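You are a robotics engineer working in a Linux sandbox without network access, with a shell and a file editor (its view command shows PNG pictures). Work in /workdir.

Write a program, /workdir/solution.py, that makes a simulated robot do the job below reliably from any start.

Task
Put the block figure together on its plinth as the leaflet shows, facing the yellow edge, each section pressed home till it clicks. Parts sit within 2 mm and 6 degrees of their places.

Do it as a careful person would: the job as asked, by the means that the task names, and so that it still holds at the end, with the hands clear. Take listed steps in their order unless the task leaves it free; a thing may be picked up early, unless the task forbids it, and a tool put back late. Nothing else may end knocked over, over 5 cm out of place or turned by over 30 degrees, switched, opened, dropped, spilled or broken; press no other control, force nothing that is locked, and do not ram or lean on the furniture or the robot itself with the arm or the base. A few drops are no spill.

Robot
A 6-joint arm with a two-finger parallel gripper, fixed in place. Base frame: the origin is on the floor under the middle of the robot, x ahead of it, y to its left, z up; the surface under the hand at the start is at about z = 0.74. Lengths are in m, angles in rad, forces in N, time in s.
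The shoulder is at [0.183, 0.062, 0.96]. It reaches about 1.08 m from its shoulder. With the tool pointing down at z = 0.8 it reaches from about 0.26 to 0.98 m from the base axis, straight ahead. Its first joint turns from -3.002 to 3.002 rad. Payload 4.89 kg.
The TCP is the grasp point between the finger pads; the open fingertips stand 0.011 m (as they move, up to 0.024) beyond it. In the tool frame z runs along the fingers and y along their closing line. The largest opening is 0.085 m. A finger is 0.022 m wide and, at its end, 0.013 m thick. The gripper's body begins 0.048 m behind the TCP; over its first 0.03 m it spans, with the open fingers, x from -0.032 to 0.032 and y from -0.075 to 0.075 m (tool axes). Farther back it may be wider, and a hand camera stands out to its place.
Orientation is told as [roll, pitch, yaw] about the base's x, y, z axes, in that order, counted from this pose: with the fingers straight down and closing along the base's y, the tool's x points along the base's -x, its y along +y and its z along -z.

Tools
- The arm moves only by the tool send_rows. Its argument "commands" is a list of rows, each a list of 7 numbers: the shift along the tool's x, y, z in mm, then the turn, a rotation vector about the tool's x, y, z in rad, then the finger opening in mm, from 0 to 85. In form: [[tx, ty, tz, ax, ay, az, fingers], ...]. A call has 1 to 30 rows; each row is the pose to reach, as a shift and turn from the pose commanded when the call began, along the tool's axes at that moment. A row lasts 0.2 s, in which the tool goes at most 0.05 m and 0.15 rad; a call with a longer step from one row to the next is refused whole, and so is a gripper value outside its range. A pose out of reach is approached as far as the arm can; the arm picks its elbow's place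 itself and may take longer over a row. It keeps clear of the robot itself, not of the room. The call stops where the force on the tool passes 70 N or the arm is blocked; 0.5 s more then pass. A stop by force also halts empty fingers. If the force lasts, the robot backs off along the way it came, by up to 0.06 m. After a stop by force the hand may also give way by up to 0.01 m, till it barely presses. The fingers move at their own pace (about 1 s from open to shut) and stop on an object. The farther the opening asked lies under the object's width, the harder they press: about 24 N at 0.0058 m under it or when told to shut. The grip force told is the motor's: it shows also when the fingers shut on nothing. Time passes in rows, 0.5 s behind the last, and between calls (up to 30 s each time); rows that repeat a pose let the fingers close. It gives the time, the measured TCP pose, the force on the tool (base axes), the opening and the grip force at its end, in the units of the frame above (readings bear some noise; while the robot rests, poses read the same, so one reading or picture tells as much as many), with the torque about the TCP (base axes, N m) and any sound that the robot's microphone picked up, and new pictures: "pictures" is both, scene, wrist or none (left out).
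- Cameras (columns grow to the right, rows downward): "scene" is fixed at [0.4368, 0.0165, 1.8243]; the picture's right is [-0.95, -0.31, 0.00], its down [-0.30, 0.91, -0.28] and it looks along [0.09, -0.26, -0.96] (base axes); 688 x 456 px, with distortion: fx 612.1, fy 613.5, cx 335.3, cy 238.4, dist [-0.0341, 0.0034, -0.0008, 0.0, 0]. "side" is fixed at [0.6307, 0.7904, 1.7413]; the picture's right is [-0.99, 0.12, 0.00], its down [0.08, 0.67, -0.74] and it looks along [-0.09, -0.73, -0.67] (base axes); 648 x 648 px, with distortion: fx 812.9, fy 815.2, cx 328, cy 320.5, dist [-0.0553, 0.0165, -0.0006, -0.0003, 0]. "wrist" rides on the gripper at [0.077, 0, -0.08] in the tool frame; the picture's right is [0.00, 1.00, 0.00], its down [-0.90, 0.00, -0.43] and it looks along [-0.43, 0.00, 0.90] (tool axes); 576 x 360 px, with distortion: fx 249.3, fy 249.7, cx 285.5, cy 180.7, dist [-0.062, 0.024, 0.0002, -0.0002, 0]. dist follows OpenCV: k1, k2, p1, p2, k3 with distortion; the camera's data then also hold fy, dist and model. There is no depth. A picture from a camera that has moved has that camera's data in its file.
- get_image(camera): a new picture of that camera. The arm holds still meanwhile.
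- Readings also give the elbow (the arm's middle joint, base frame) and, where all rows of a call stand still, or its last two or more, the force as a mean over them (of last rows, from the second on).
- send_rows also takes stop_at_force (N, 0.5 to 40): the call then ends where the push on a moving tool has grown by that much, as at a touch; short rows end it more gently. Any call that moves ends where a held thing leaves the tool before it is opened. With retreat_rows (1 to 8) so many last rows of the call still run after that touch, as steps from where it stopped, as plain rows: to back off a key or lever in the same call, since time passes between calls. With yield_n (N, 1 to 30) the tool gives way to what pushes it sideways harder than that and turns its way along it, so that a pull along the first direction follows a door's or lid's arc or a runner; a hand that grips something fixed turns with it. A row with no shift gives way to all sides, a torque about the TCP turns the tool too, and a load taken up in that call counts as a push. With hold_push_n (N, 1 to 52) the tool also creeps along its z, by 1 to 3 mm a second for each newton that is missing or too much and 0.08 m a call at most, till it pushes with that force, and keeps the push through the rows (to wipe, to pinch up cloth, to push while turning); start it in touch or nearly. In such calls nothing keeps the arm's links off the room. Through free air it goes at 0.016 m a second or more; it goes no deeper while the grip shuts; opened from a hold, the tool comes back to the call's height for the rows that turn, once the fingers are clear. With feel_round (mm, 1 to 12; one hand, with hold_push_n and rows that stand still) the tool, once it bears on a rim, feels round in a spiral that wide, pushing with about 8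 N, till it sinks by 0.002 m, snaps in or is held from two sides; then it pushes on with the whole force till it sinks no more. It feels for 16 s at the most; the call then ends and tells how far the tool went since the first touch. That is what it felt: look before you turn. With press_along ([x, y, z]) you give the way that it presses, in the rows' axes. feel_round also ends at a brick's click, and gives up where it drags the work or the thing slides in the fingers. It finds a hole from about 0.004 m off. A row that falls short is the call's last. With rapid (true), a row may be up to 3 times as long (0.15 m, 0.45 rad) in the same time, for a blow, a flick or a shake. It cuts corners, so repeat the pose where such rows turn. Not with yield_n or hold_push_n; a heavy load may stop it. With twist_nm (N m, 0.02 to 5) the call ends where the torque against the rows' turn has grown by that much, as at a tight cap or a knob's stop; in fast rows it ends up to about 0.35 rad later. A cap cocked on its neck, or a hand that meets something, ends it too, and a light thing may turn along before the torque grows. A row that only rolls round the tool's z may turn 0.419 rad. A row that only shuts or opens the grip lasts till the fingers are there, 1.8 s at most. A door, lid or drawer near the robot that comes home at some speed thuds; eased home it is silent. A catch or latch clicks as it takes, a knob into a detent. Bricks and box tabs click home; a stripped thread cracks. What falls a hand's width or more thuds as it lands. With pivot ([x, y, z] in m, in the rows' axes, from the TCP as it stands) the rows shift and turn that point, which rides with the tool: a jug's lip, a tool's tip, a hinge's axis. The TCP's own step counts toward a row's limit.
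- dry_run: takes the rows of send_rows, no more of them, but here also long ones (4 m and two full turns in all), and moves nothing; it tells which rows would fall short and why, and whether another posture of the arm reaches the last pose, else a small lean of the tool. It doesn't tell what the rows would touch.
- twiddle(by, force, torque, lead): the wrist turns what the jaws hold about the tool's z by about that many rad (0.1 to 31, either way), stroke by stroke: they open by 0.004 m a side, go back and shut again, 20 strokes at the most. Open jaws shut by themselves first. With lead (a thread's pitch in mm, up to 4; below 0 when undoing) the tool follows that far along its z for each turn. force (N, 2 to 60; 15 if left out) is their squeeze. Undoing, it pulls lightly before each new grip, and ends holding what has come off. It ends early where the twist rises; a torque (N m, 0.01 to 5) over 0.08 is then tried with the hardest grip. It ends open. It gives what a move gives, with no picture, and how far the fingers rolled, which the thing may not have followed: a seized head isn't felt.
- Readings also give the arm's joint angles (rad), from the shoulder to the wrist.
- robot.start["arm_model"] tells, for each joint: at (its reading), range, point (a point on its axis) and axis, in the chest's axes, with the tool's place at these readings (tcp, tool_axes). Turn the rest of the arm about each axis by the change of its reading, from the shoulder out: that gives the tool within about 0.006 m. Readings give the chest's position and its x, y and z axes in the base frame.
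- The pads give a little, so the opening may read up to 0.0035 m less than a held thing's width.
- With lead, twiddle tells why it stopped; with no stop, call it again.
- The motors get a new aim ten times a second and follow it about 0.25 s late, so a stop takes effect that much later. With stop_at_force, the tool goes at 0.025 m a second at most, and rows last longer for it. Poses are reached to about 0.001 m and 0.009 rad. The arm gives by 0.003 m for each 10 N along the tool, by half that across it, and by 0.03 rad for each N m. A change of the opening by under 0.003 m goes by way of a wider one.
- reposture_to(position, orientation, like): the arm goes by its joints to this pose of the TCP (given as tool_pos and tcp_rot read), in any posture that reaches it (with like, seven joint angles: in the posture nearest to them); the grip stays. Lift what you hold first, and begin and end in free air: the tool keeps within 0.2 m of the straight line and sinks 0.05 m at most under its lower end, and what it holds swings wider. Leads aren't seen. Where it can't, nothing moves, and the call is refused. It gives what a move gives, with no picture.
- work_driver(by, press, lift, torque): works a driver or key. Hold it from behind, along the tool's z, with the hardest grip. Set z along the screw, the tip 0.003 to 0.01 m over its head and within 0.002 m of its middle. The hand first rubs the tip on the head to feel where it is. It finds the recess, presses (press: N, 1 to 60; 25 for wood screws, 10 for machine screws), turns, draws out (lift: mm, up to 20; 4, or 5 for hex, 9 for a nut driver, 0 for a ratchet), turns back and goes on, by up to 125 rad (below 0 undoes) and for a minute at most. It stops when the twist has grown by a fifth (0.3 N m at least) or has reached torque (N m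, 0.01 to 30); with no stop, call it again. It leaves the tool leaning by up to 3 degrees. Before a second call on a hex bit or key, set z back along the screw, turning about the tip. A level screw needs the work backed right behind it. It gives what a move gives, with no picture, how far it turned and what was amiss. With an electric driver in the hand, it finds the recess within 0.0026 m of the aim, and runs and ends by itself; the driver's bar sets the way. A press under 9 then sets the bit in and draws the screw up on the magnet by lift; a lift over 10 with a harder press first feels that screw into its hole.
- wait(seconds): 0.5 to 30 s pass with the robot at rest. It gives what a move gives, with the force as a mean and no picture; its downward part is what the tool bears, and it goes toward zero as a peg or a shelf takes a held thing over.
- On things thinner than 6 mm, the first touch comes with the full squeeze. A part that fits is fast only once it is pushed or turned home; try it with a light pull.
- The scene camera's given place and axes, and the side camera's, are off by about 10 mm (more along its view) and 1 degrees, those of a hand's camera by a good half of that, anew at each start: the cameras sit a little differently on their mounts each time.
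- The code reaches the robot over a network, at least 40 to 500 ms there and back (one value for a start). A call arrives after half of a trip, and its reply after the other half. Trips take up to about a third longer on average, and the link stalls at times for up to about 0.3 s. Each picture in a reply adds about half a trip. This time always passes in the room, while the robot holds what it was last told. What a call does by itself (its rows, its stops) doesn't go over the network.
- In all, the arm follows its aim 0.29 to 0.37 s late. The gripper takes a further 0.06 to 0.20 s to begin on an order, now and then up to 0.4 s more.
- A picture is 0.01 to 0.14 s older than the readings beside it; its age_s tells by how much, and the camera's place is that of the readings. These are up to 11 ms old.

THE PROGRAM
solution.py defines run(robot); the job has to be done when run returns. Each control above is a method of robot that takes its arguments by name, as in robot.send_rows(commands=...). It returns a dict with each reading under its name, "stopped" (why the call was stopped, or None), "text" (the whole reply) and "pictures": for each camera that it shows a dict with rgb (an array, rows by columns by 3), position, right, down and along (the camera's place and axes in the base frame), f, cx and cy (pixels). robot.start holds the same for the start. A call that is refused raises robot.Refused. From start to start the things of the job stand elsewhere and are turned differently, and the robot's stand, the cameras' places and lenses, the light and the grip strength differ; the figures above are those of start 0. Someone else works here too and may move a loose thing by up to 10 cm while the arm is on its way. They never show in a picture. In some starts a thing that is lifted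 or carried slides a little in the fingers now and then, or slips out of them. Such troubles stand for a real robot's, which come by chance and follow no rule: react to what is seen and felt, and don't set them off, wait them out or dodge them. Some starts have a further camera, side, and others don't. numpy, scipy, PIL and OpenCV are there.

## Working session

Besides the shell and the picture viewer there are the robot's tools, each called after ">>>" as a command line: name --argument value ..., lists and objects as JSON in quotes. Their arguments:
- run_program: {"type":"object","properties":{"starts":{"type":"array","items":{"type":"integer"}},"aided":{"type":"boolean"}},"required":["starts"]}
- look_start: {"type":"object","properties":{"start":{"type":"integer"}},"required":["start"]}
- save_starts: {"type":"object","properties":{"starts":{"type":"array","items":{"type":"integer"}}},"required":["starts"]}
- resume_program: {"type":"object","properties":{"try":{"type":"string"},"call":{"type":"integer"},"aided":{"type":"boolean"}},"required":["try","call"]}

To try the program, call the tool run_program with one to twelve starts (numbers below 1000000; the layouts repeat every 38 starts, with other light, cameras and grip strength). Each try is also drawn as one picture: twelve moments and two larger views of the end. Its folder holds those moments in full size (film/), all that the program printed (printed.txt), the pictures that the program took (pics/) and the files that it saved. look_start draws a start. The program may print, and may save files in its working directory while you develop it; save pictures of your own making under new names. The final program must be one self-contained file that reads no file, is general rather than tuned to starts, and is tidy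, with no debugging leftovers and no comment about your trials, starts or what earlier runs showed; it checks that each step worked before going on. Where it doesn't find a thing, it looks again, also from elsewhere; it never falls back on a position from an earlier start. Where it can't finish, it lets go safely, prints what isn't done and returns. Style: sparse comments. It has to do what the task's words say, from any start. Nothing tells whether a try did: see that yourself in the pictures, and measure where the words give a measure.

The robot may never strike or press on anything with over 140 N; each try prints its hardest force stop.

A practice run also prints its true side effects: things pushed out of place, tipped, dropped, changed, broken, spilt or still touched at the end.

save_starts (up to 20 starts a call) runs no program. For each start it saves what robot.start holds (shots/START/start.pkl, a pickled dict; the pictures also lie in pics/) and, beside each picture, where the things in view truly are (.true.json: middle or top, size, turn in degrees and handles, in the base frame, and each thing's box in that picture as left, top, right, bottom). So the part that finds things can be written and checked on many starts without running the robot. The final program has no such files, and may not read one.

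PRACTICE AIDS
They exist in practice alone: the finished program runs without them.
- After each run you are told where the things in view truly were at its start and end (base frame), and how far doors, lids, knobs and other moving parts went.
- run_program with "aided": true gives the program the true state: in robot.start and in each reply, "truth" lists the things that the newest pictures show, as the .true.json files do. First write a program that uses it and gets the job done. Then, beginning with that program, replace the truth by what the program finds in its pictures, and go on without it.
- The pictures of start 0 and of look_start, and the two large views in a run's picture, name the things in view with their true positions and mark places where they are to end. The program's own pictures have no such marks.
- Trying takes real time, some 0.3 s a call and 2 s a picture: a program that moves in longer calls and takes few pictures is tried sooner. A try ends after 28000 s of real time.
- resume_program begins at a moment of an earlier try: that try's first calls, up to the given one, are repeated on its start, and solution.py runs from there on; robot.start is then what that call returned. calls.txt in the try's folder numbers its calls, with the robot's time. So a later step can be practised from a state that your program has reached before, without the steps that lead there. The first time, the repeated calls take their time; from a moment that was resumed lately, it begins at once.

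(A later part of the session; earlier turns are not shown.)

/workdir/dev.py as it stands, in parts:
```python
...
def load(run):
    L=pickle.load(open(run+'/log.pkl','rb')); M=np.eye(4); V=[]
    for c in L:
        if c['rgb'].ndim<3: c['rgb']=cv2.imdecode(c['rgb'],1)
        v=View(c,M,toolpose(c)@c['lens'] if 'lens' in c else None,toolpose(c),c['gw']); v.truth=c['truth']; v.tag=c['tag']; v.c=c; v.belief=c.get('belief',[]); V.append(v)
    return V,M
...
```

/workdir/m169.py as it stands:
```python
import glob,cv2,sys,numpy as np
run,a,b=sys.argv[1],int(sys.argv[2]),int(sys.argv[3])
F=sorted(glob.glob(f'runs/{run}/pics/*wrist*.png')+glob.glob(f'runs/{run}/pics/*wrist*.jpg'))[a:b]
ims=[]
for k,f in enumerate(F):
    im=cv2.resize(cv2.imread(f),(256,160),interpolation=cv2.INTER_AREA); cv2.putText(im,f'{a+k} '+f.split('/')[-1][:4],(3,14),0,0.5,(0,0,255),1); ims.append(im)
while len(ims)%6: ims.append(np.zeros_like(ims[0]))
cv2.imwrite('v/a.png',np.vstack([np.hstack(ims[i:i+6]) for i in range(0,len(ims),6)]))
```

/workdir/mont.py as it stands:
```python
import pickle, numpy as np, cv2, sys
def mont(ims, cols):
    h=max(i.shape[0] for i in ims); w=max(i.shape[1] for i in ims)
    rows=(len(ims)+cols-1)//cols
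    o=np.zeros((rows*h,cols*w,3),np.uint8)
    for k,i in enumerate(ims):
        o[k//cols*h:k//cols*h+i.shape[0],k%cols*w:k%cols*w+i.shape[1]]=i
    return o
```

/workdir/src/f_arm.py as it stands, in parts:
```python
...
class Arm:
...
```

View /workdir/v/a.png

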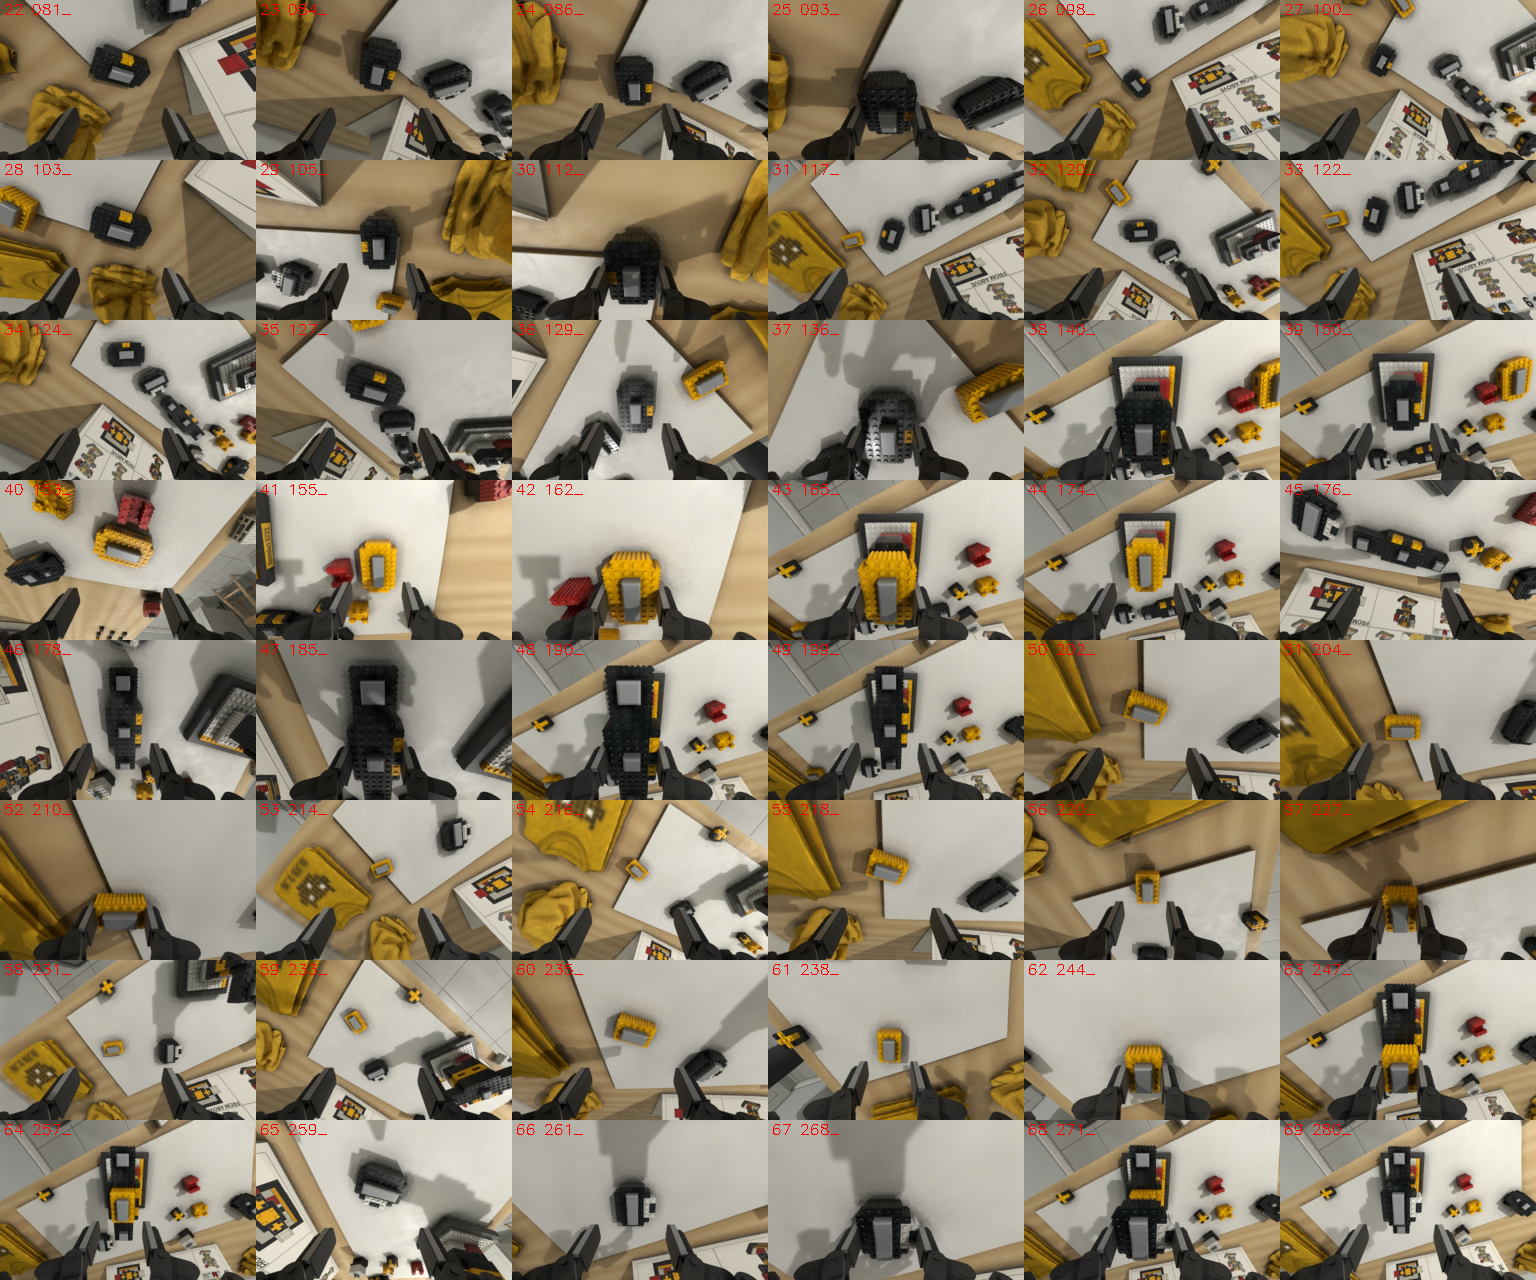

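>>> run_program --starts '[170,171,172,173,174,175,176,177,178,179]' --aided false

```text
start 170: the program ran to its end; ended at 940 s after 440 calls; force stops 0; side effects: none; picture: runs/022_start170/film.png
truly, at the start (base frame, m): figure plinth middle [0.576, -0.269, 0.765], turned -52.0 degrees; white-booted leg middle [0.979, -0.082, 0.763], turned 151.0 degrees; red-booted leg middle [0.397, -0.376, 0.771], turned -162.0 degrees; hip section middle [0.448, -0.519, 0.762], turned -2.0 degrees; belly section middle [0.863, -0.112, 0.762], turned 145.0 degrees; chest section middle [0.721, -0.396, 0.765], turned -141.0 degrees; neck section middle [0.52, -0.621, 0.762], turned 73.0 degrees; snout section middle [0.6, -0.493, 0.762], turned -15.0 degrees; brow section middle [0.81, -0.167, 0.765], turned 126.0 degrees; little crown middle [0.902, -0.281, 0.76], turned -7.0 degrees; figure ear middle [0.78, 0.019, 0.752], turned 77.0 degrees; figure ear middle [0.43, -0.306, 0.752], turned -64.0 degrees; white-sleeved arm middle [0.499, -0.349, 0.774], turned -133.0 degrees; red-sleeved arm middle [0.727, -0.291, 0.774], turned 46.0 degrees; white figure hand middle [0.973, -0.173, 0.759], turned -86.0 degrees; red figure hand middle [0.363, -0.435, 0.763], turned 177.0 degrees
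truly, at the end (base frame, m): figure plinth middle [0.567, -0.256, 0.764], turned -49.0 degrees; white-booted leg middle [0.545, -0.242, 0.793], turned -49.0 degrees; red-booted leg middle [0.576, -0.278, 0.794], turned -49.0 degrees; hip section middle [0.566, -0.254, 0.821], turned -49.0 degrees; belly section middle [0.566, -0.254, 0.839], turned 131.0 degrees; chest section middle [0.565, -0.254, 0.86], turned -50.0 degrees; neck section middle [0.565, -0.253, 0.881], turned 131.0 degrees; snout section middle [0.561, -0.256, 0.899], turned -50.0 degrees; brow section middle [0.564, -0.253, 0.92], turned -50.0 degrees; little crown middle [0.564, -0.252, 0.939], turned 41.0 degrees; figure ear middle [0.54, -0.225, 0.939], turned -50.0 degrees; figure ear middle [0.587, -0.28, 0.94], turned 40.0 degrees; white-sleeved arm middle [0.521, -0.201, 0.891], turned -50.0 degrees; red-sleeved arm middle [0.609, -0.305, 0.895], turned -49.0 degrees; white figure hand middle [0.518, -0.198, 0.923], turned 130.0 degrees; red figure hand middle [0.611, -0.308, 0.926], turned 130.0 degrees
Trying again with the hip section: the carry was cut short.
Trying again with the left ear: the left ear is not where it was.
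Trying again with the white hand: the carry was cut short.
The figure is complete.

start 171: the program ran to its end; ended at 1092 s after 451 calls; force stops 0; side effects: none; picture: runs/022_start171/film.png
truly, at the start (base frame, m): figure plinth middle [0.581, -0.218, 0.765], turned -44.0 degrees; white-booted leg middle [0.827, -0.052, 0.771], turned -106.0 degrees; red-booted leg middle [0.404, -0.28, 0.767], turned -44.0 degrees; hip section middle [0.489, -0.456, 0.762], turned -45.0 degrees; belly section middle [0.957, -0.075, 0.759], turned -100.0 degrees; chest section middle [0.762, -0.204, 0.765], turned -135.0 degrees; neck section middle [0.547, -0.327, 0.762], turned 82.0 degrees; snout section middle [0.564, -0.529, 0.762], turned -9.0 degrees; brow section middle [0.9, 0.029, 0.757], turned -67.0 degrees; little crown middle [0.849, -0.234, 0.76], turned 4.0 degrees; figure ear middle [0.659, -0.296, 0.76], turned 88.0 degrees; figure ear middle [0.413, -0.358, 0.76], turned -178.0 degrees; white-sleeved arm middle [0.68, -0.459, 0.774], turned 156.0 degrees; red-sleeved arm middle [1.017, -0.168, 0.766], turned 56.0 degrees; white figure hand middle [0.579, -0.383, 0.763], turned 8.0 degrees; red figure hand middle [0.457, -0.238, 0.76], turned -54.0 degrees
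truly, at the end (base frame, m): figure plinth middle [0.581, -0.218, 0.765], turned -44.0 degrees; white-booted leg middle [0.558, -0.207, 0.795], turned -44.0 degrees; red-booted leg middle [0.592, -0.24, 0.795], turned -44.0 degrees; hip section middle [0.581, -0.218, 0.822], turned -44.0 degrees; belly section middle [0.581, -0.218, 0.84], turned -44.0 degrees; chest section middle [0.581, -0.218, 0.861], turned -44.0 degrees; neck section middle [0.581, -0.218, 0.882], turned -44.0 degrees; snout section middle [0.578, -0.221, 0.9], turned -44.0 degrees; brow section middle [0.581, -0.218, 0.921], turned -44.0 degrees; little crown middle [0.581, -0.218, 0.941], turned -44.0 degrees; figure ear middle [0.555, -0.193, 0.941], turned -134.0 degrees; figure ear middle [0.607, -0.243, 0.941], turned 136.0 degrees; white-sleeved arm middle [0.532, -0.171, 0.894], turned -44.0 degrees; red-sleeved arm middle [0.63, -0.265, 0.894], turned -44.0 degrees; white figure hand middle [0.529, -0.168, 0.926], turned -43.0 degrees; red figure hand middle [0.633, -0.267, 0.925], turned -43.0 degrees
Trying again with the white-booted leg: the white-booted leg is not where it was.
Trying again with the white-sleeved arm: the carry was cut short.
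Trying again with the red-sleeved arm: the part has left the fingers.
The figure is complete.

start 172: the program ran to its end; ended at 726 s after 360 calls; force stops 0; side effects: none; picture: runs/022_start172/film.png
truly, at the start (base frame, m): figure plinth middle [0.593, -0.154, 0.765], turned 33.0 degrees; white-booted leg middle [0.721, -0.093, 0.771], turned 99.0 degrees; red-booted leg middle [0.392, -0.334, 0.771], turned -2.0 degrees; hip section middle [0.497, -0.364, 0.762], turned -103.0 degrees; belly section middle [0.771, 0.048, 0.762], turned -91.0 degrees; chest section middle [0.696, -0.306, 0.765], turned 122.0 degrees; neck section middle [0.545, -0.446, 0.762], turned 28.0 degrees; snout section middle [0.656, -0.432, 0.762], turned -138.0 degrees; brow section middle [0.818, -0.164, 0.765], turned 75.0 degrees; little crown middle [0.759, -0.264, 0.76], turned 43.0 degrees; figure ear middle [0.858, -0.313, 0.756], turned -165.0 degrees; figure ear middle [0.512, -0.262, 0.76], turned 108.0 degrees; white-sleeved arm middle [0.583, -0.33, 0.774], turned -139.0 degrees; red-sleeved arm middle [0.653, -0.03, 0.77], turned 80.0 degrees; white figure hand middle [0.617, -0.375, 0.763], turned -131.0 degrees; red figure hand middle [0.592, -0.522, 0.763], turned 143.0 degrees
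truly, at the end (base frame, m): figure plinth middle [0.593, -0.153, 0.765], turned 33.0 degrees; white-booted leg middle [0.577, -0.173, 0.795], turned 32.0 degrees; red-booted leg middle [0.617, -0.147, 0.795], turned 32.0 degrees; hip section middle [0.593, -0.153, 0.822], turned 33.0 degrees; belly section middle [0.593, -0.153, 0.84], turned 34.0 degrees; chest section middle [0.593, -0.153, 0.861], turned 33.0 degrees; neck section middle [0.593, -0.153, 0.882], turned 33.0 degrees; snout section middle [0.595, -0.157, 0.9], turned 32.0 degrees; brow section middle [0.593, -0.153, 0.921], turned 33.0 degrees; little crown middle [0.593, -0.153, 0.941], turned 33.0 degrees; figure ear middle [0.623, -0.134, 0.941], turned -57.0 degrees; figure ear middle [0.563, -0.173, 0.941], turned 34.0 degrees; white-sleeved arm middle [0.536, -0.19, 0.894], turned 32.0 degrees; red-sleeved arm middle [0.65, -0.116, 0.894], turned 32.0 degrees; white figure hand middle [0.532, -0.192, 0.926], turned 33.0 degrees; red figure hand middle [0.653, -0.114, 0.925], turned -147.0 degrees
The figure is complete.

start 173: the program ran to its end; ended at 1038 s after 455 calls; force stops 0; side effects: none; picture: runs/022_start173/film.png
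truly, at the start (base frame, m): figure plinth middle [0.677, -0.287, 0.765], turned -135.0 degrees; white-booted leg middle [0.87, -0.176, 0.771], turned 147.0 degrees; red-booted leg middle [0.623, -0.656, 0.771], turned 90.0 degrees; hip section middle [0.539, -0.509, 0.762], turned -135.0 degrees; belly section middle [1.043, -0.081, 0.754], turned 105.0 degrees; chest section middle [0.807, -0.429, 0.765], turned -123.0 degrees; neck section middle [0.551, -0.628, 0.759], turned -33.0 degrees; snout section middle [0.64, -0.537, 0.762], turned 120.0 degrees; brow section middle [0.94, -0.305, 0.765], turned -138.0 degrees; little crown middle [0.649, -0.41, 0.76], turned -25.0 degrees; figure ear middle [0.565, -0.403, 0.76], turned 172.0 degrees; figure ear middle [0.42, -0.504, 0.752], turned -67.0 degrees; white-sleeved arm middle [0.809, -0.211, 0.774], turned 81.0 degrees; red-sleeved arm middle [0.766, -0.36, 0.774], turned -157.0 degrees; white figure hand middle [0.752, -0.541, 0.761], turned 122.0 degrees; red figure hand middle [0.487, -0.383, 0.763], turned -179.0 degrees
truly, at the end (base frame, m): figure plinth middle [0.677, -0.287, 0.765], turned -135.0 degrees; white-booted leg middle [0.688, -0.264, 0.795], turned -135.0 degrees; red-booted leg middle [0.654, -0.298, 0.795], turned -135.0 degrees; hip section middle [0.677, -0.287, 0.822], turned -135.0 degrees; belly section middle [0.677, -0.287, 0.84], turned -136.0 degrees; chest section middle [0.677, -0.287, 0.861], turned -135.0 degrees; neck section middle [0.677, -0.287, 0.882], turned 45.0 degrees; snout section middle [0.674, -0.284, 0.9], turned -136.0 degrees; brow section middle [0.677, -0.287, 0.921], turned -135.0 degrees; little crown middle [0.677, -0.287, 0.941], turned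 -45.0 degrees; figure ear middle [0.702, -0.261, 0.941], turned 135.0 degrees; figure ear middle [0.651, -0.312, 0.941], turned 135.0 degrees; white-sleeved arm middle [0.725, -0.238, 0.894], turned -135.0 degrees; red-sleeved arm middle [0.629, -0.335, 0.894], turned -135.0 degrees; white figure hand middle [0.728, -0.235, 0.926], turned 45.0 degrees; red figure hand middle [0.626, -0.338, 0.925], turned 45.0 degrees
Trying again with the hip section: the hip section is not where it was.
Trying again with the white-sleeved arm: the carry was cut short.
The figure is complete.

start 174: the program ran to its end; ended at 1088 s after 453 calls; force stops 0; side effects: none; picture: runs/022_start174/film.png
truly, at the start (base frame, m): figure plinth middle [0.689, -0.296, 0.765], turned 119.0 degrees; white-booted leg middle [0.851, 0.021, 0.766], turned 88.0 degrees; red-booted leg middle [0.557, -0.411, 0.771], turned 131.0 degrees; hip section middle [0.472, -0.479, 0.762], turned 123.0 degrees; belly section middle [0.905, -0.148, 0.762], turned -138.0 degrees; chest section middle [0.803, -0.426, 0.765], turned -151.0 degrees; neck section middle [0.509, -0.318, 0.759], turned -118.0 degrees; snout section middle [0.555, -0.538, 0.762], turned 76.0 degrees; brow section middle [1.045, -0.285, 0.761], turned 145.0 degrees; little crown middle [0.71, -0.549, 0.76], turned -78.0 degrees; figure ear middle [0.973, -0.297, 0.76], turned -145.0 degrees; figure ear middle [0.598, -0.629, 0.76], turned -47.0 degrees; white-sleeved arm middle [0.64, -0.409, 0.774], turned -76.0 degrees; red-sleeved arm middle [0.905, -0.323, 0.774], turned -174.0 degrees; white figure hand middle [0.939, -0.015, 0.755], turned 142.0 degrees; red figure hand middle [0.783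, -0.203, 0.763], turned 95.0 degrees
truly, at the end (base frame, m): figure plinth middle [0.688, -0.295, 0.765], turned 119.0 degrees; white-booted leg middle [0.707, -0.312, 0.795], turned 120.0 degrees; red-booted leg middle [0.684, -0.271, 0.795], turned 119.0 degrees; hip section middle [0.688, -0.295, 0.822], turned 119.0 degrees; belly section middle [0.688, -0.295, 0.84], turned 119.0 degrees; chest section middle [0.688, -0.295, 0.861], turned 118.0 degrees; neck section middle [0.688, -0.295, 0.882], turned -61.0 degrees; snout section middle [0.692, -0.293, 0.9], turned 119.0 degrees; brow section middle [0.688, -0.295, 0.921], turned 118.0 degrees; little crown middle [0.688, -0.295, 0.941], turned -152.0 degrees; figure ear middle [0.671, -0.264, 0.941], turned -152.0 degrees; figure ear middle [0.705, -0.327, 0.941], turned 28.0 degrees; white-sleeved arm middle [0.721, -0.355, 0.894], turned 119.0 degrees; red-sleeved arm middle [0.656, -0.235, 0.894], turned 119.0 degrees; white figure hand middle [0.723, -0.359, 0.926], turned 118.0 degrees; red figure hand middle [0.654, -0.232, 0.925], turned 118.0 degrees
Trying again with the left ear: the carry was cut short.
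Trying again with the right ear: the fingers did not get the right ear.
Trying again with the right ear: the fingers did not get the right ear.
The figure is complete.

start 175: the program ran to its end; ended at 1167 s after 474 calls; force stops 0; side effects: none; picture: runs/022_start175/film.png
truly, at the start (base frame, m): figure plinth middle [0.706, -0.282, 0.765], turned 138.0 degrees; white-booted leg middle [0.845, -0.114, 0.771], turned 177.0 degrees; red-booted leg middle [0.476, -0.436, 0.771], turned -105.0 degrees; hip section middle [0.631, -0.51, 0.762], turned 129.0 degrees; belly section middle [0.962, -0.152, 0.762], turned -139.0 degrees; chest section middle [0.858, -0.425, 0.765], turned -93.0 degrees; neck section middle [0.491, -0.557, 0.76], turned -137.0 degrees; snout section middle [0.685, -0.641, 0.762], turned 132.0 degrees; brow section middle [1.081, -0.238, 0.765], turned -158.0 degrees; little crown middle [1.016, -0.094, 0.752], turned -106.0 degrees; figure ear middle [0.815, -0.251, 0.76], turned 159.0 degrees; figure ear middle [0.664, -0.448, 0.76], turned 138.0 degrees; white-sleeved arm middle [0.584, -0.34, 0.774], turned 175.0 degrees; red-sleeved arm middle [0.88, -0.212, 0.774], turned 109.0 degrees; white figure hand middle [0.891, -0.293, 0.763], turned 82.0 degrees; red figure hand middle [0.52, -0.597, 0.76], turned -9.0 degrees
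truly, at the end (base frame, m): figure plinth middle [0.689, -0.286, 0.764], turned 149.0 degrees; white-booted leg middle [0.713, -0.291, 0.794], turned 148.0 degrees; red-booted leg middle [0.672, -0.267, 0.793], turned 148.0 degrees; hip section middle [0.688, -0.285, 0.821], turned 148.0 degrees; belly section middle [0.687, -0.285, 0.839], turned 149.0 degrees; chest section middle [0.687, -0.284, 0.86], turned 148.0 degrees; neck section middle [0.687, -0.284, 0.881], turned -32.0 degrees; snout section middle [0.688, -0.28, 0.899], turned 149.0 degrees; brow section middle [0.686, -0.283, 0.92], turned 148.0 degrees; little crown middle [0.686, -0.283, 0.94], turned -122.0 degrees; figure ear middle [0.716, -0.302, 0.941], turned -122.0 degrees; figure ear middle [0.655, -0.264, 0.939], turned 58.0 degrees; white-sleeved arm middle [0.744, -0.32, 0.895], turned 148.0 degrees; red-sleeved arm middle [0.629, -0.248, 0.891], turned 148.0 degrees; white figure hand middle [0.747, -0.321, 0.926], turned 148.0 degrees; red figure hand middle [0.625, -0.245, 0.923], turned -32.0 degrees
Trying again with the hip section: the fingers did not get the hip section.
Trying again with the hip section: the hip section is not where it was.
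Trying again with the brow section: the fingers did not get the brow section.
Trying again with the brow section: the fingers did not get the brow section.
Trying again with the brow section: the fingers did not get the brow section.
Trying again with the brow section: the fingers did not get the brow section.
Trying again with the brow section: the fingers did not get the brow section.
The figure is complete.

start 176: the program ran to its end; ended at 982 s after 403 calls; force stops 0; side effects: none; picture: runs/022_start176/film.png
truly, at the start (base frame, m): figure plinth middle [0.544, -0.305, 0.765], turned -20.0 degrees; white-booted leg middle [0.906, -0.163, 0.767], turned -17.0 degrees; red-booted leg middle [0.471, -0.555, 0.771], turned -149.0 degrees; hip section middle [0.392, -0.576, 0.762], turned 142.0 degrees; belly section middle [0.929, -0.297, 0.76], turned -129.0 degrees; chest section middle [0.686, -0.431, 0.765], turned -141.0 degrees; neck section middle [0.511, -0.674, 0.762], turned 144.0 degrees; snout section middle [0.56, -0.578, 0.762], turned -52.0 degrees; brow section middle [0.748, -0.112, 0.765], turned 48.0 degrees; little crown middle [0.826, -0.178, 0.76], turned 29.0 degrees; figure ear middle [0.671, -0.081, 0.756], turned -166.0 degrees; figure ear middle [0.276, -0.503, 0.752], turned 155.0 degrees; white-sleeved arm middle [0.623, -0.547, 0.774], turned 141.0 degrees; red-sleeved arm middle [0.673, -0.189, 0.774], turned 25.0 degrees; white figure hand middle [0.853, -0.36, 0.763], turned -98.0 degrees; red figure hand middle [0.681, -0.344, 0.763], turned -63.0 degrees
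truly, at the end (base frame, m): figure plinth middle [0.543, -0.304, 0.765], turned -20.0 degrees; white-booted leg middle [0.518, -0.304, 0.795], turned -19.0 degrees; red-booted leg middle [0.563, -0.32, 0.795], turned -20.0 degrees; hip section middle [0.544, -0.304, 0.822], turned -20.0 degrees; belly section middle [0.544, -0.304, 0.84], turned 161.0 degrees; chest section middle [0.544, -0.304, 0.861], turned -19.0 degrees; neck section middle [0.544, -0.304, 0.882], turned 161.0 degrees; snout section middle [0.542, -0.308, 0.9], turned -19.0 degrees; brow section middle [0.544, -0.304, 0.921], turned -19.0 degrees; little crown middle [0.544, -0.304, 0.941], turned -19.0 degrees; figure ear middle [0.51, -0.292, 0.941], turned -109.0 degrees; figure ear middle [0.578, -0.316, 0.941], turned -109.0 degrees; white-sleeved arm middle [0.479, -0.282, 0.894], turned -19.0 degrees; red-sleeved arm middle [0.608, -0.326, 0.894], turned -19.0 degrees; white figure hand middle [0.476, -0.281, 0.926], turned -18.0 degrees; red figure hand middle [0.612, -0.328, 0.925], turned 161.0 degrees
Trying again with the belly section: the belly section is not where it was.
The figure is complete.

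start 177: the program ran to its end; ended at 821 s after 389 calls; force stops 0; side effects: none; picture: runs/022_start177/film.png
truly, at the start (base frame, m): figure plinth middle [0.617, -0.374, 0.765], turned -136.0 degrees; white-booted leg middle [0.953, -0.147, 0.763], turned 44.0 degrees; red-booted leg middle [0.374, -0.471, 0.768], turned -161.0 degrees; hip section middle [0.338, -0.542, 0.762], turned -43.0 degrees; belly section middle [0.742, -0.314, 0.762], turned 10.0 degrees; chest section middle [0.725, -0.485, 0.765], turned -142.0 degrees; neck section middle [0.622, -0.494, 0.762], turned -131.0 degrees; snout section middle [0.55, -0.69, 0.762], turned -51.0 degrees; brow section middle [0.919, -0.355, 0.765], turned -130.0 degrees; little crown middle [0.859, -0.413, 0.76], turned 56.0 degrees; figure ear middle [0.769, -0.171, 0.76], turned 148.0 degrees; figure ear middle [0.456, -0.5, 0.76], turned -135.0 degrees; white-sleeved arm middle [0.515, -0.298, 0.756], turned 30.0 degrees; red-sleeved arm middle [0.808, -0.225, 0.774], turned -74.0 degrees; white figure hand middle [0.901, -0.076, 0.755], turned 134.0 degrees; red figure hand middle [0.525, -0.528, 0.763], turned -102.0 degrees
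truly, at the end (base frame, m): figure plinth middle [0.616, -0.374, 0.765], turned -136.0 degrees; white-booted leg middle [0.628, -0.351, 0.795], turned -136.0 degrees; red-booted leg middle [0.593, -0.385, 0.795], turned -136.0 degrees; hip section middle [0.616, -0.374, 0.822], turned -135.0 degrees; belly section middle [0.616, -0.374, 0.84], turned -136.0 degrees; chest section middle [0.616, -0.374, 0.861], turned -136.0 degrees; neck section middle [0.616, -0.374, 0.882], turned 44.0 degrees; snout section middle [0.613, -0.371, 0.9], turned -136.0 degrees; brow section middle [0.616, -0.374, 0.921], turned -136.0 degrees; little crown middle [0.616, -0.374, 0.941], turned 134.0 degrees; figure ear middle [0.59, -0.399, 0.941], turned -46.0 degrees; figure ear middle [0.642, -0.349, 0.941], turned 44.0 degrees; white-sleeved arm middle [0.665, -0.327, 0.894], turned -136.0 degrees; red-sleeved arm middle [0.567, -0.421, 0.894], turned -137.0 degrees; white figure hand middle [0.668, -0.324, 0.926], turned -136.0 degrees; red figure hand middle [0.564, -0.424, 0.925], turned 43.0 degrees
The figure is complete.

start 178: the program ran to its end; ended at 875 s after 409 calls; force stops 0; side effects: none; picture: runs/022_start178/film.png
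truly, at the start (base frame, m): figure plinth middle [0.569, -0.149, 0.765], turned 141.0 degrees; white-booted leg middle [0.838, 0.137, 0.764], turned -38.0 degrees; red-booted leg middle [0.492, -0.22, 0.771], turned -159.0 degrees; hip section middle [0.643, -0.389, 0.762], turned 42.0 degrees; belly section middle [0.848, 0.018, 0.762], turned -50.0 degrees; chest section middle [0.672, -0.228, 0.765], turned 48.0 degrees; neck section middle [0.532, -0.312, 0.762], turned 159.0 degrees; snout section middle [0.587, -0.487, 0.762], turned 133.0 degrees; brow section middle [0.94, -0.071, 0.765], turned -55.0 degrees; little crown middle [0.993, 0.033, 0.752], turned -98.0 degrees; figure ear middle [0.871, -0.112, 0.76], turned 122.0 degrees; figure ear middle [0.344, -0.327, 0.76], turned 77.0 degrees; white-sleeved arm middle [0.609, -0.004, 0.771], turned 159.0 degrees; red-sleeved arm middle [0.91, 0.128, 0.766], turned 159.0 degrees; white figure hand middle [0.783, -0.119, 0.763], turned -33.0 degrees; red figure hand middle [0.409, -0.196, 0.755], turned 66.0 degrees
truly, at the end (base frame, m): figure plinth middle [0.569, -0.148, 0.765], turned 141.0 degrees; white-booted leg middle [0.593, -0.157, 0.795], turned 141.0 degrees; red-booted leg middle [0.555, -0.127, 0.795], turned 142.0 degrees; hip section middle [0.569, -0.148, 0.822], turned 141.0 degrees; belly section middle [0.569, -0.148, 0.84], turned -39.0 degrees; chest section middle [0.569, -0.148, 0.861], turned 141.0 degrees; neck section middle [0.569, -0.148, 0.882], turned 141.0 degrees; snout section middle [0.572, -0.145, 0.9], turned 141.0 degrees; brow section middle [0.569, -0.148, 0.921], turned 140.0 degrees; little crown middle [0.569, -0.148, 0.941], turned -129.0 degrees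; figure ear middle [0.542, -0.125, 0.941], turned 50.0 degrees; figure ear middle [0.597, -0.171, 0.941], turned 141.0 degrees; white-sleeved arm middle [0.622, -0.191, 0.894], turned 142.0 degrees; red-sleeved arm middle [0.516, -0.106, 0.894], turned 140.0 degrees; white figure hand middle [0.625, -0.193, 0.925], turned -39.0 degrees; red figure hand middle [0.513, -0.103, 0.925], turned -39.0 degrees
Trying again with the white-booted leg: the white-booted leg is not where it was.
The figure is complete.

start 179: the program ran to its end; ended at 1036 s after 490 calls; force stops 0; side effects: none; picture: runs/022_start179/film.png
truly, at the start (base frame, m): figure plinth middle [0.701, -0.235, 0.765], turned 43.0 degrees; white-booted leg middle [0.906, -0.154, 0.771], turned 140.0 degrees; red-booted leg middle [0.454, -0.52, 0.77], turned 136.0 degrees; hip section middle [0.544, -0.487, 0.762], turned 139.0 degrees; belly section middle [0.987, -0.032, 0.754], turned -58.0 degrees; chest section middle [0.771, -0.359, 0.765], turned 65.0 degrees; neck section middle [0.596, -0.619, 0.762], turned -2.0 degrees; snout section middle [0.657, -0.527, 0.762], turned -48.0 degrees; brow section middle [1.025, -0.228, 0.765], turned -84.0 degrees; little crown middle [0.862, -0.416, 0.76], turned -56.0 degrees; figure ear middle [0.799, -0.517, 0.752], turned 32.0 degrees; figure ear middle [0.519, -0.295, 0.752], turned -72.0 degrees; white-sleeved arm middle [0.424, -0.446, 0.774], turned 97.0 degrees; red-sleeved arm middle [0.849, -0.261, 0.774], turned -69.0 degrees; white figure hand middle [0.545, -0.269, 0.755], turned 55.0 degrees; red figure hand middle [0.61, -0.312, 0.763], turned -134.0 degrees
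truly, at the end (base frame, m): figure plinth middle [0.701, -0.235, 0.765], turned 43.0 degrees; white-booted leg middle [0.689, -0.257, 0.795], turned 43.0 degrees; red-booted leg middle [0.724, -0.224, 0.795], turned 43.0 degrees; hip section middle [0.702, -0.235, 0.822], turned 43.0 degrees; belly section middle [0.702, -0.235, 0.84], turned 43.0 degrees; chest section middle [0.702, -0.235, 0.861], turned 43.0 degrees; neck section middle [0.702, -0.235, 0.882], turned 43.0 degrees; snout section middle [0.704, -0.238, 0.9], turned 42.0 degrees; brow section middle [0.702, -0.235, 0.921], turned 43.0 degrees; little crown middle [0.702, -0.235, 0.941], turned -47.0 degrees; figure ear middle [0.675, -0.259, 0.941], turned -137.0 degrees; figure ear middle [0.728, -0.21, 0.941], turned 133.0 degrees; white-sleeved arm middle [0.652, -0.281, 0.894], turned 43.0 degrees; red-sleeved arm middle [0.752, -0.189, 0.894], turned 43.0 degrees; white figure hand middle [0.649, -0.284, 0.926], turned 43.0 degrees; red figure hand middle [0.754, -0.186, 0.925], turned 43.0 degrees
Trying again with the brow section: the fingers did not get the brow section.
Trying again with the brow section: the fingers did not get the brow section.
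Trying again with the brow section: the carry was cut short.
The figure is complete.
```

```bash
cd /workdir; python3 m169.py 022_start175 10 64; cp v/a.png v/b.png; python3 m169.py 022_start175 64 112
```

```text
(no output)
```

View /workdir/v/b.png

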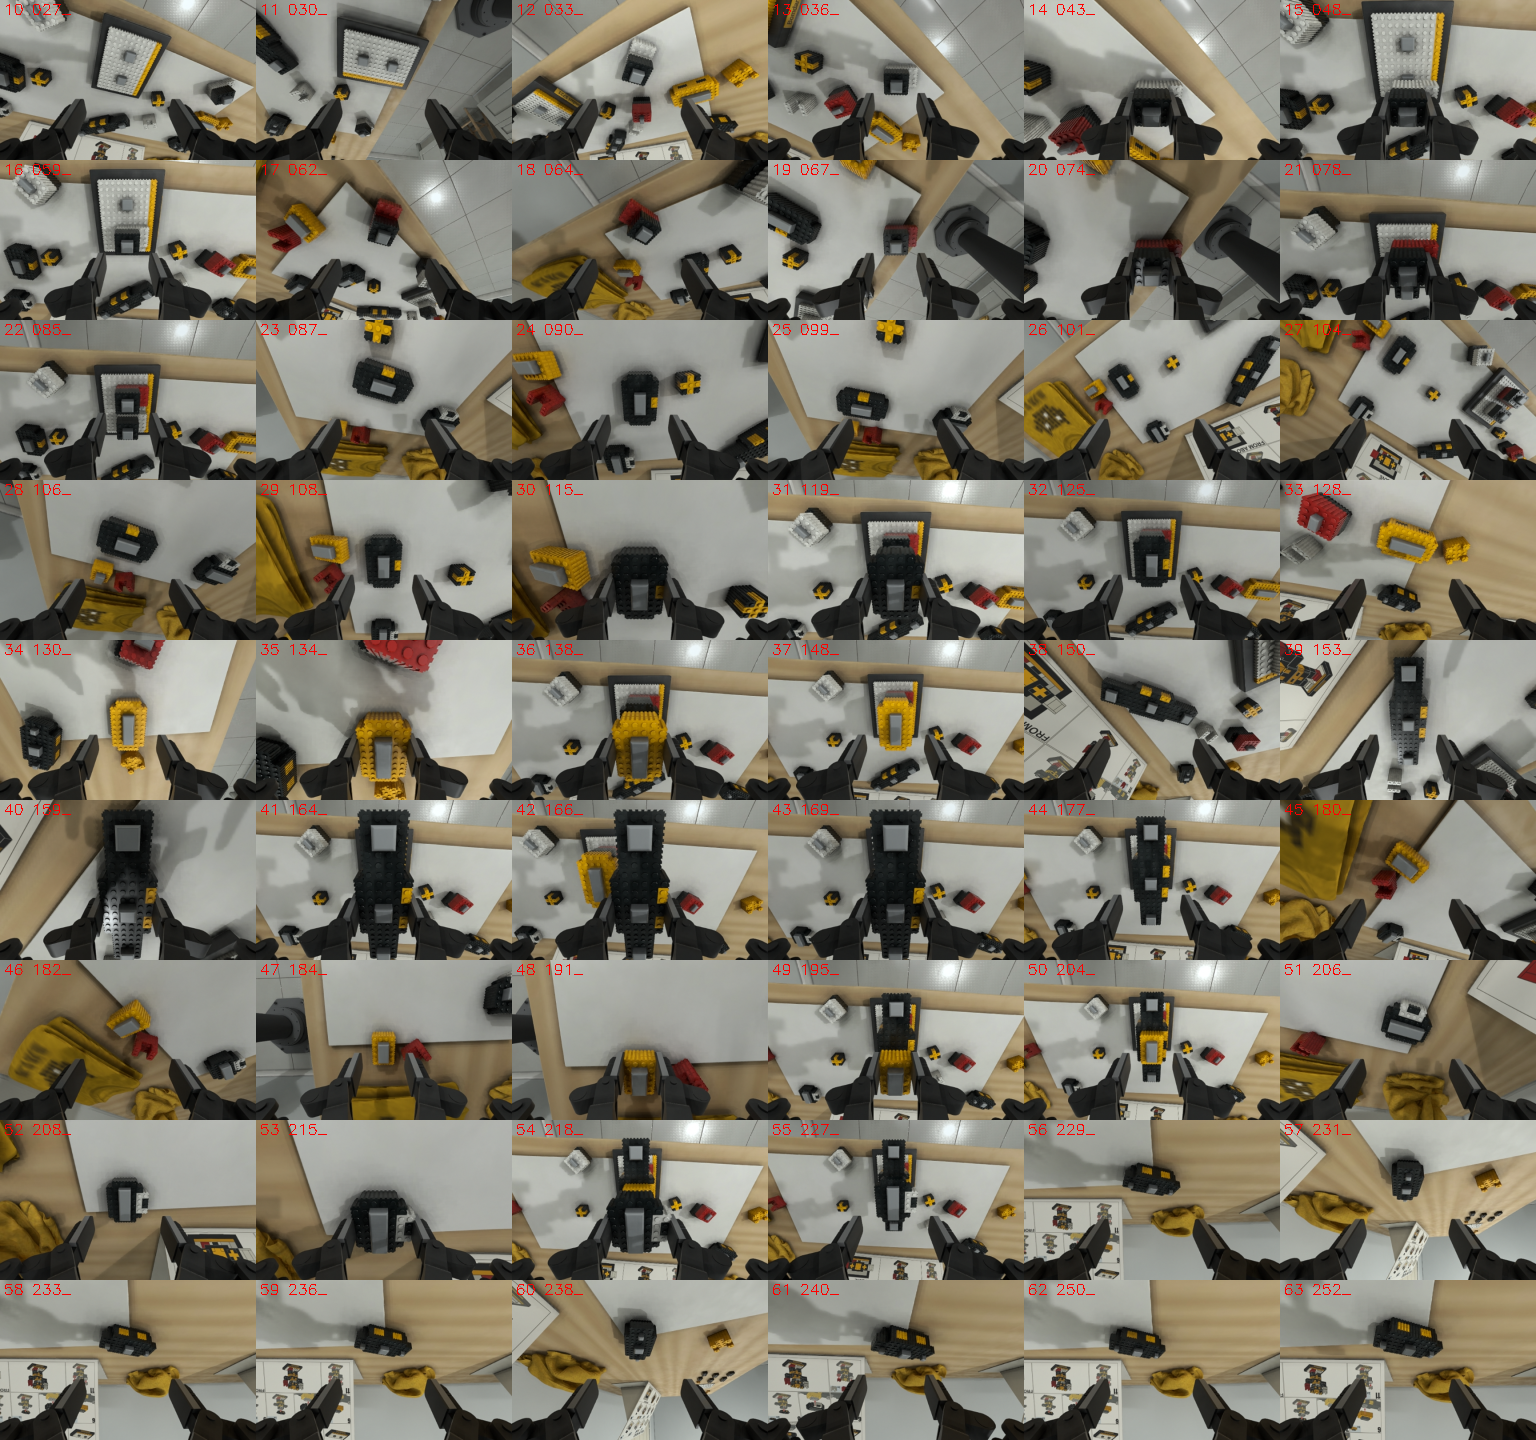

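View /workdir/v/a.png

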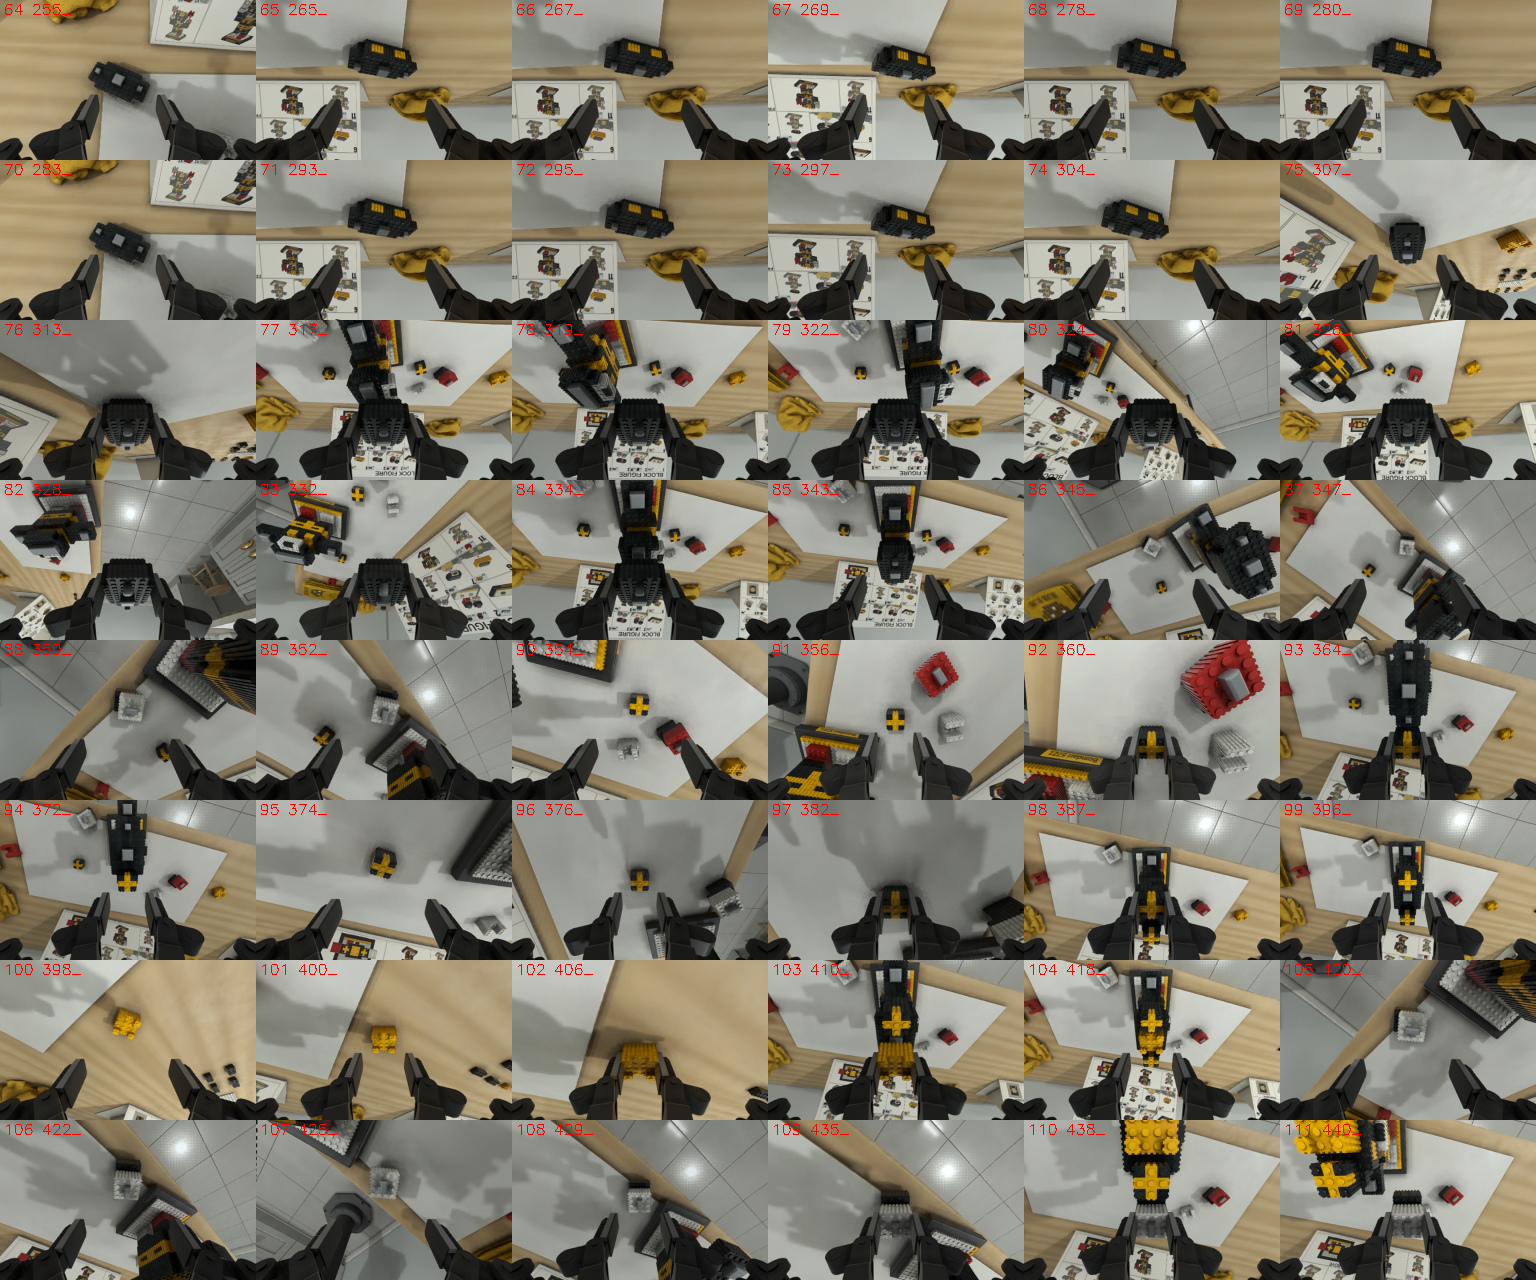

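```bash
cd /workdir && export OPENBLAS_NUM_THREADS=1; cat > t7.py <<'E'
from dev import *
import types
st=pickle.load(open('shots/23/start.pkl','rb'))
m=st['arm_model']
for k in m: print(k,np.round(m[k],4).tolist() if not isinstance(m[k],str) else m[k])
print(st['elbow'],st['joint angles'],st['chest position'])
a=Arm(types.SimpleNamespace(start=st)); print({k:v for k,v in a.__dict__.items() if k not in('state','robot')})
E
python3 t7.py; cat runs/022_start175/pics/240_wrist.json; ls runs/022_start175/film; sed -n '225,320p' runs/022_start175/calls.txt | awk '{printf "%s:%s ", $1,$2}'
```

```text
at [-0.6048, -0.0662, 0.0, 1.9359, 1.8698, 1.5708, -0.6048]
range [[-2.9671, 2.9671], [-1.6581, 1.9548], [0.0, 0.0], [0.0349, 2.8623], [-1.1519, 4.7648], [-2.9671, 2.9671], [-3.0543, 3.0543]]
point [[0.06, 0.0, 0.0], [0.1385, 0.1135, 0.0], [0.1385, 0.1135, 0.0], [0.0409, 0.0217, 0.4241], [0.349, -0.1913, 0.3086], [0.4212, -0.0868, 0.3086], [0.5035, -0.1437, 0.2086]]
axis [[0.0, 0.0, 1.0], [0.5686, 0.8226, 0.0], [0.0, 0.0, 0.0], [0.5686, 0.8226, 0.0], [-0.5686, -0.8226, 0.0], [-0.8226, 0.5686, -0.0001], [0.0001, 0.0, -1.0]]
{"position": [0.9515, -0.1347, 0.8396], "right": [0.6842, 0.7293, -0.0015], "down": [0.248, -0.2307, 0.9409], "along": [0.6858, -0.6442, -0.3388], "f": 249.3, "cx": 285.5, "cy": 180.7, "fy": 249.7, "dist": [-0.062, 0.024, 0.0002, -0.0002, 0], "model": "radial", "age_s": 0.044}00_0s.png
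01_34s.png
02_101s.png
03_142s.png
04_207s.png
05_300s.png
06_374s.png
07_516s.png
08_710s.png
09_933s.png
10_1043s.png
11_1167s.png
225:554.0 226:556.3 227:557.5 228:561.4 229:562.6 230:566.3 231:567.5 232:569.1 233:570.4 234:571.6 235:575.2 236:576.7 237:578.6 238:580.4 239:581.7 240:584.8 241:586.0 242:590.8 243:593.1 244:594.3 245:596.4 246:597.6 247:598.9 248:602.6 249:604.1 250:605.9 251:609.2 252:611.4 253:612.7 254:615.5 255:616.7 256:621.1 257:622.3 258:624.5 259:628.1 260:630.5 261:633.2 262:635.2 263:637.2 264:638.5 265:642.2 266:643.5 267:645.2 268:646.4 269:647.7 270:651.4 271:653.8 272:655.1 273:657.6 274:665.3 275:666.7 276:668.1 277:672.0 278:673.3 279:677.1 280:678.3 281:683.8 282:685.0 283:689.6 284:690.9 285:698.2 286:699.4 287:707.5 288:709.3 289:710.6 290:717.4 291:718.7 292:720.8 293:722.3 294:723.5 295:724.8 296:727.0 297:733.1 298:734.9 299:736.7 300:737.9 301:741.6 302:742.8 303:746.4 304:747.6 305:751.7 306:752.9 307:756.9 308:758.1 309:763.5 310:764.8 311:769.4 312:770.6 313:773.0 314:776.7 315:778.5 316:779.8 317:782.4 318:788.3 319:789.6 320:792.4 Traceback (most recent call last):
  File "/workdir/t7.py", line 5, in <module>
    for k in m: print(k,np.round(m[k],4).tolist() if not isinstance(m[k],str) else m[k])
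                        ~~~~~~~~^^^^^^^^
    return _wrapfunc(a, 'round', decimals=decimals, out=out)
    return _wrapit(obj, method, *args, **kwds)
    result = getattr(arr, method)(*args, **kwds)
numpy._core._exceptions._UFuncOutputCastingError: Cannot cast ufunc 'multiply' output from dtype('float64') to dtype('bool') with casting rule 'same_kind'
```

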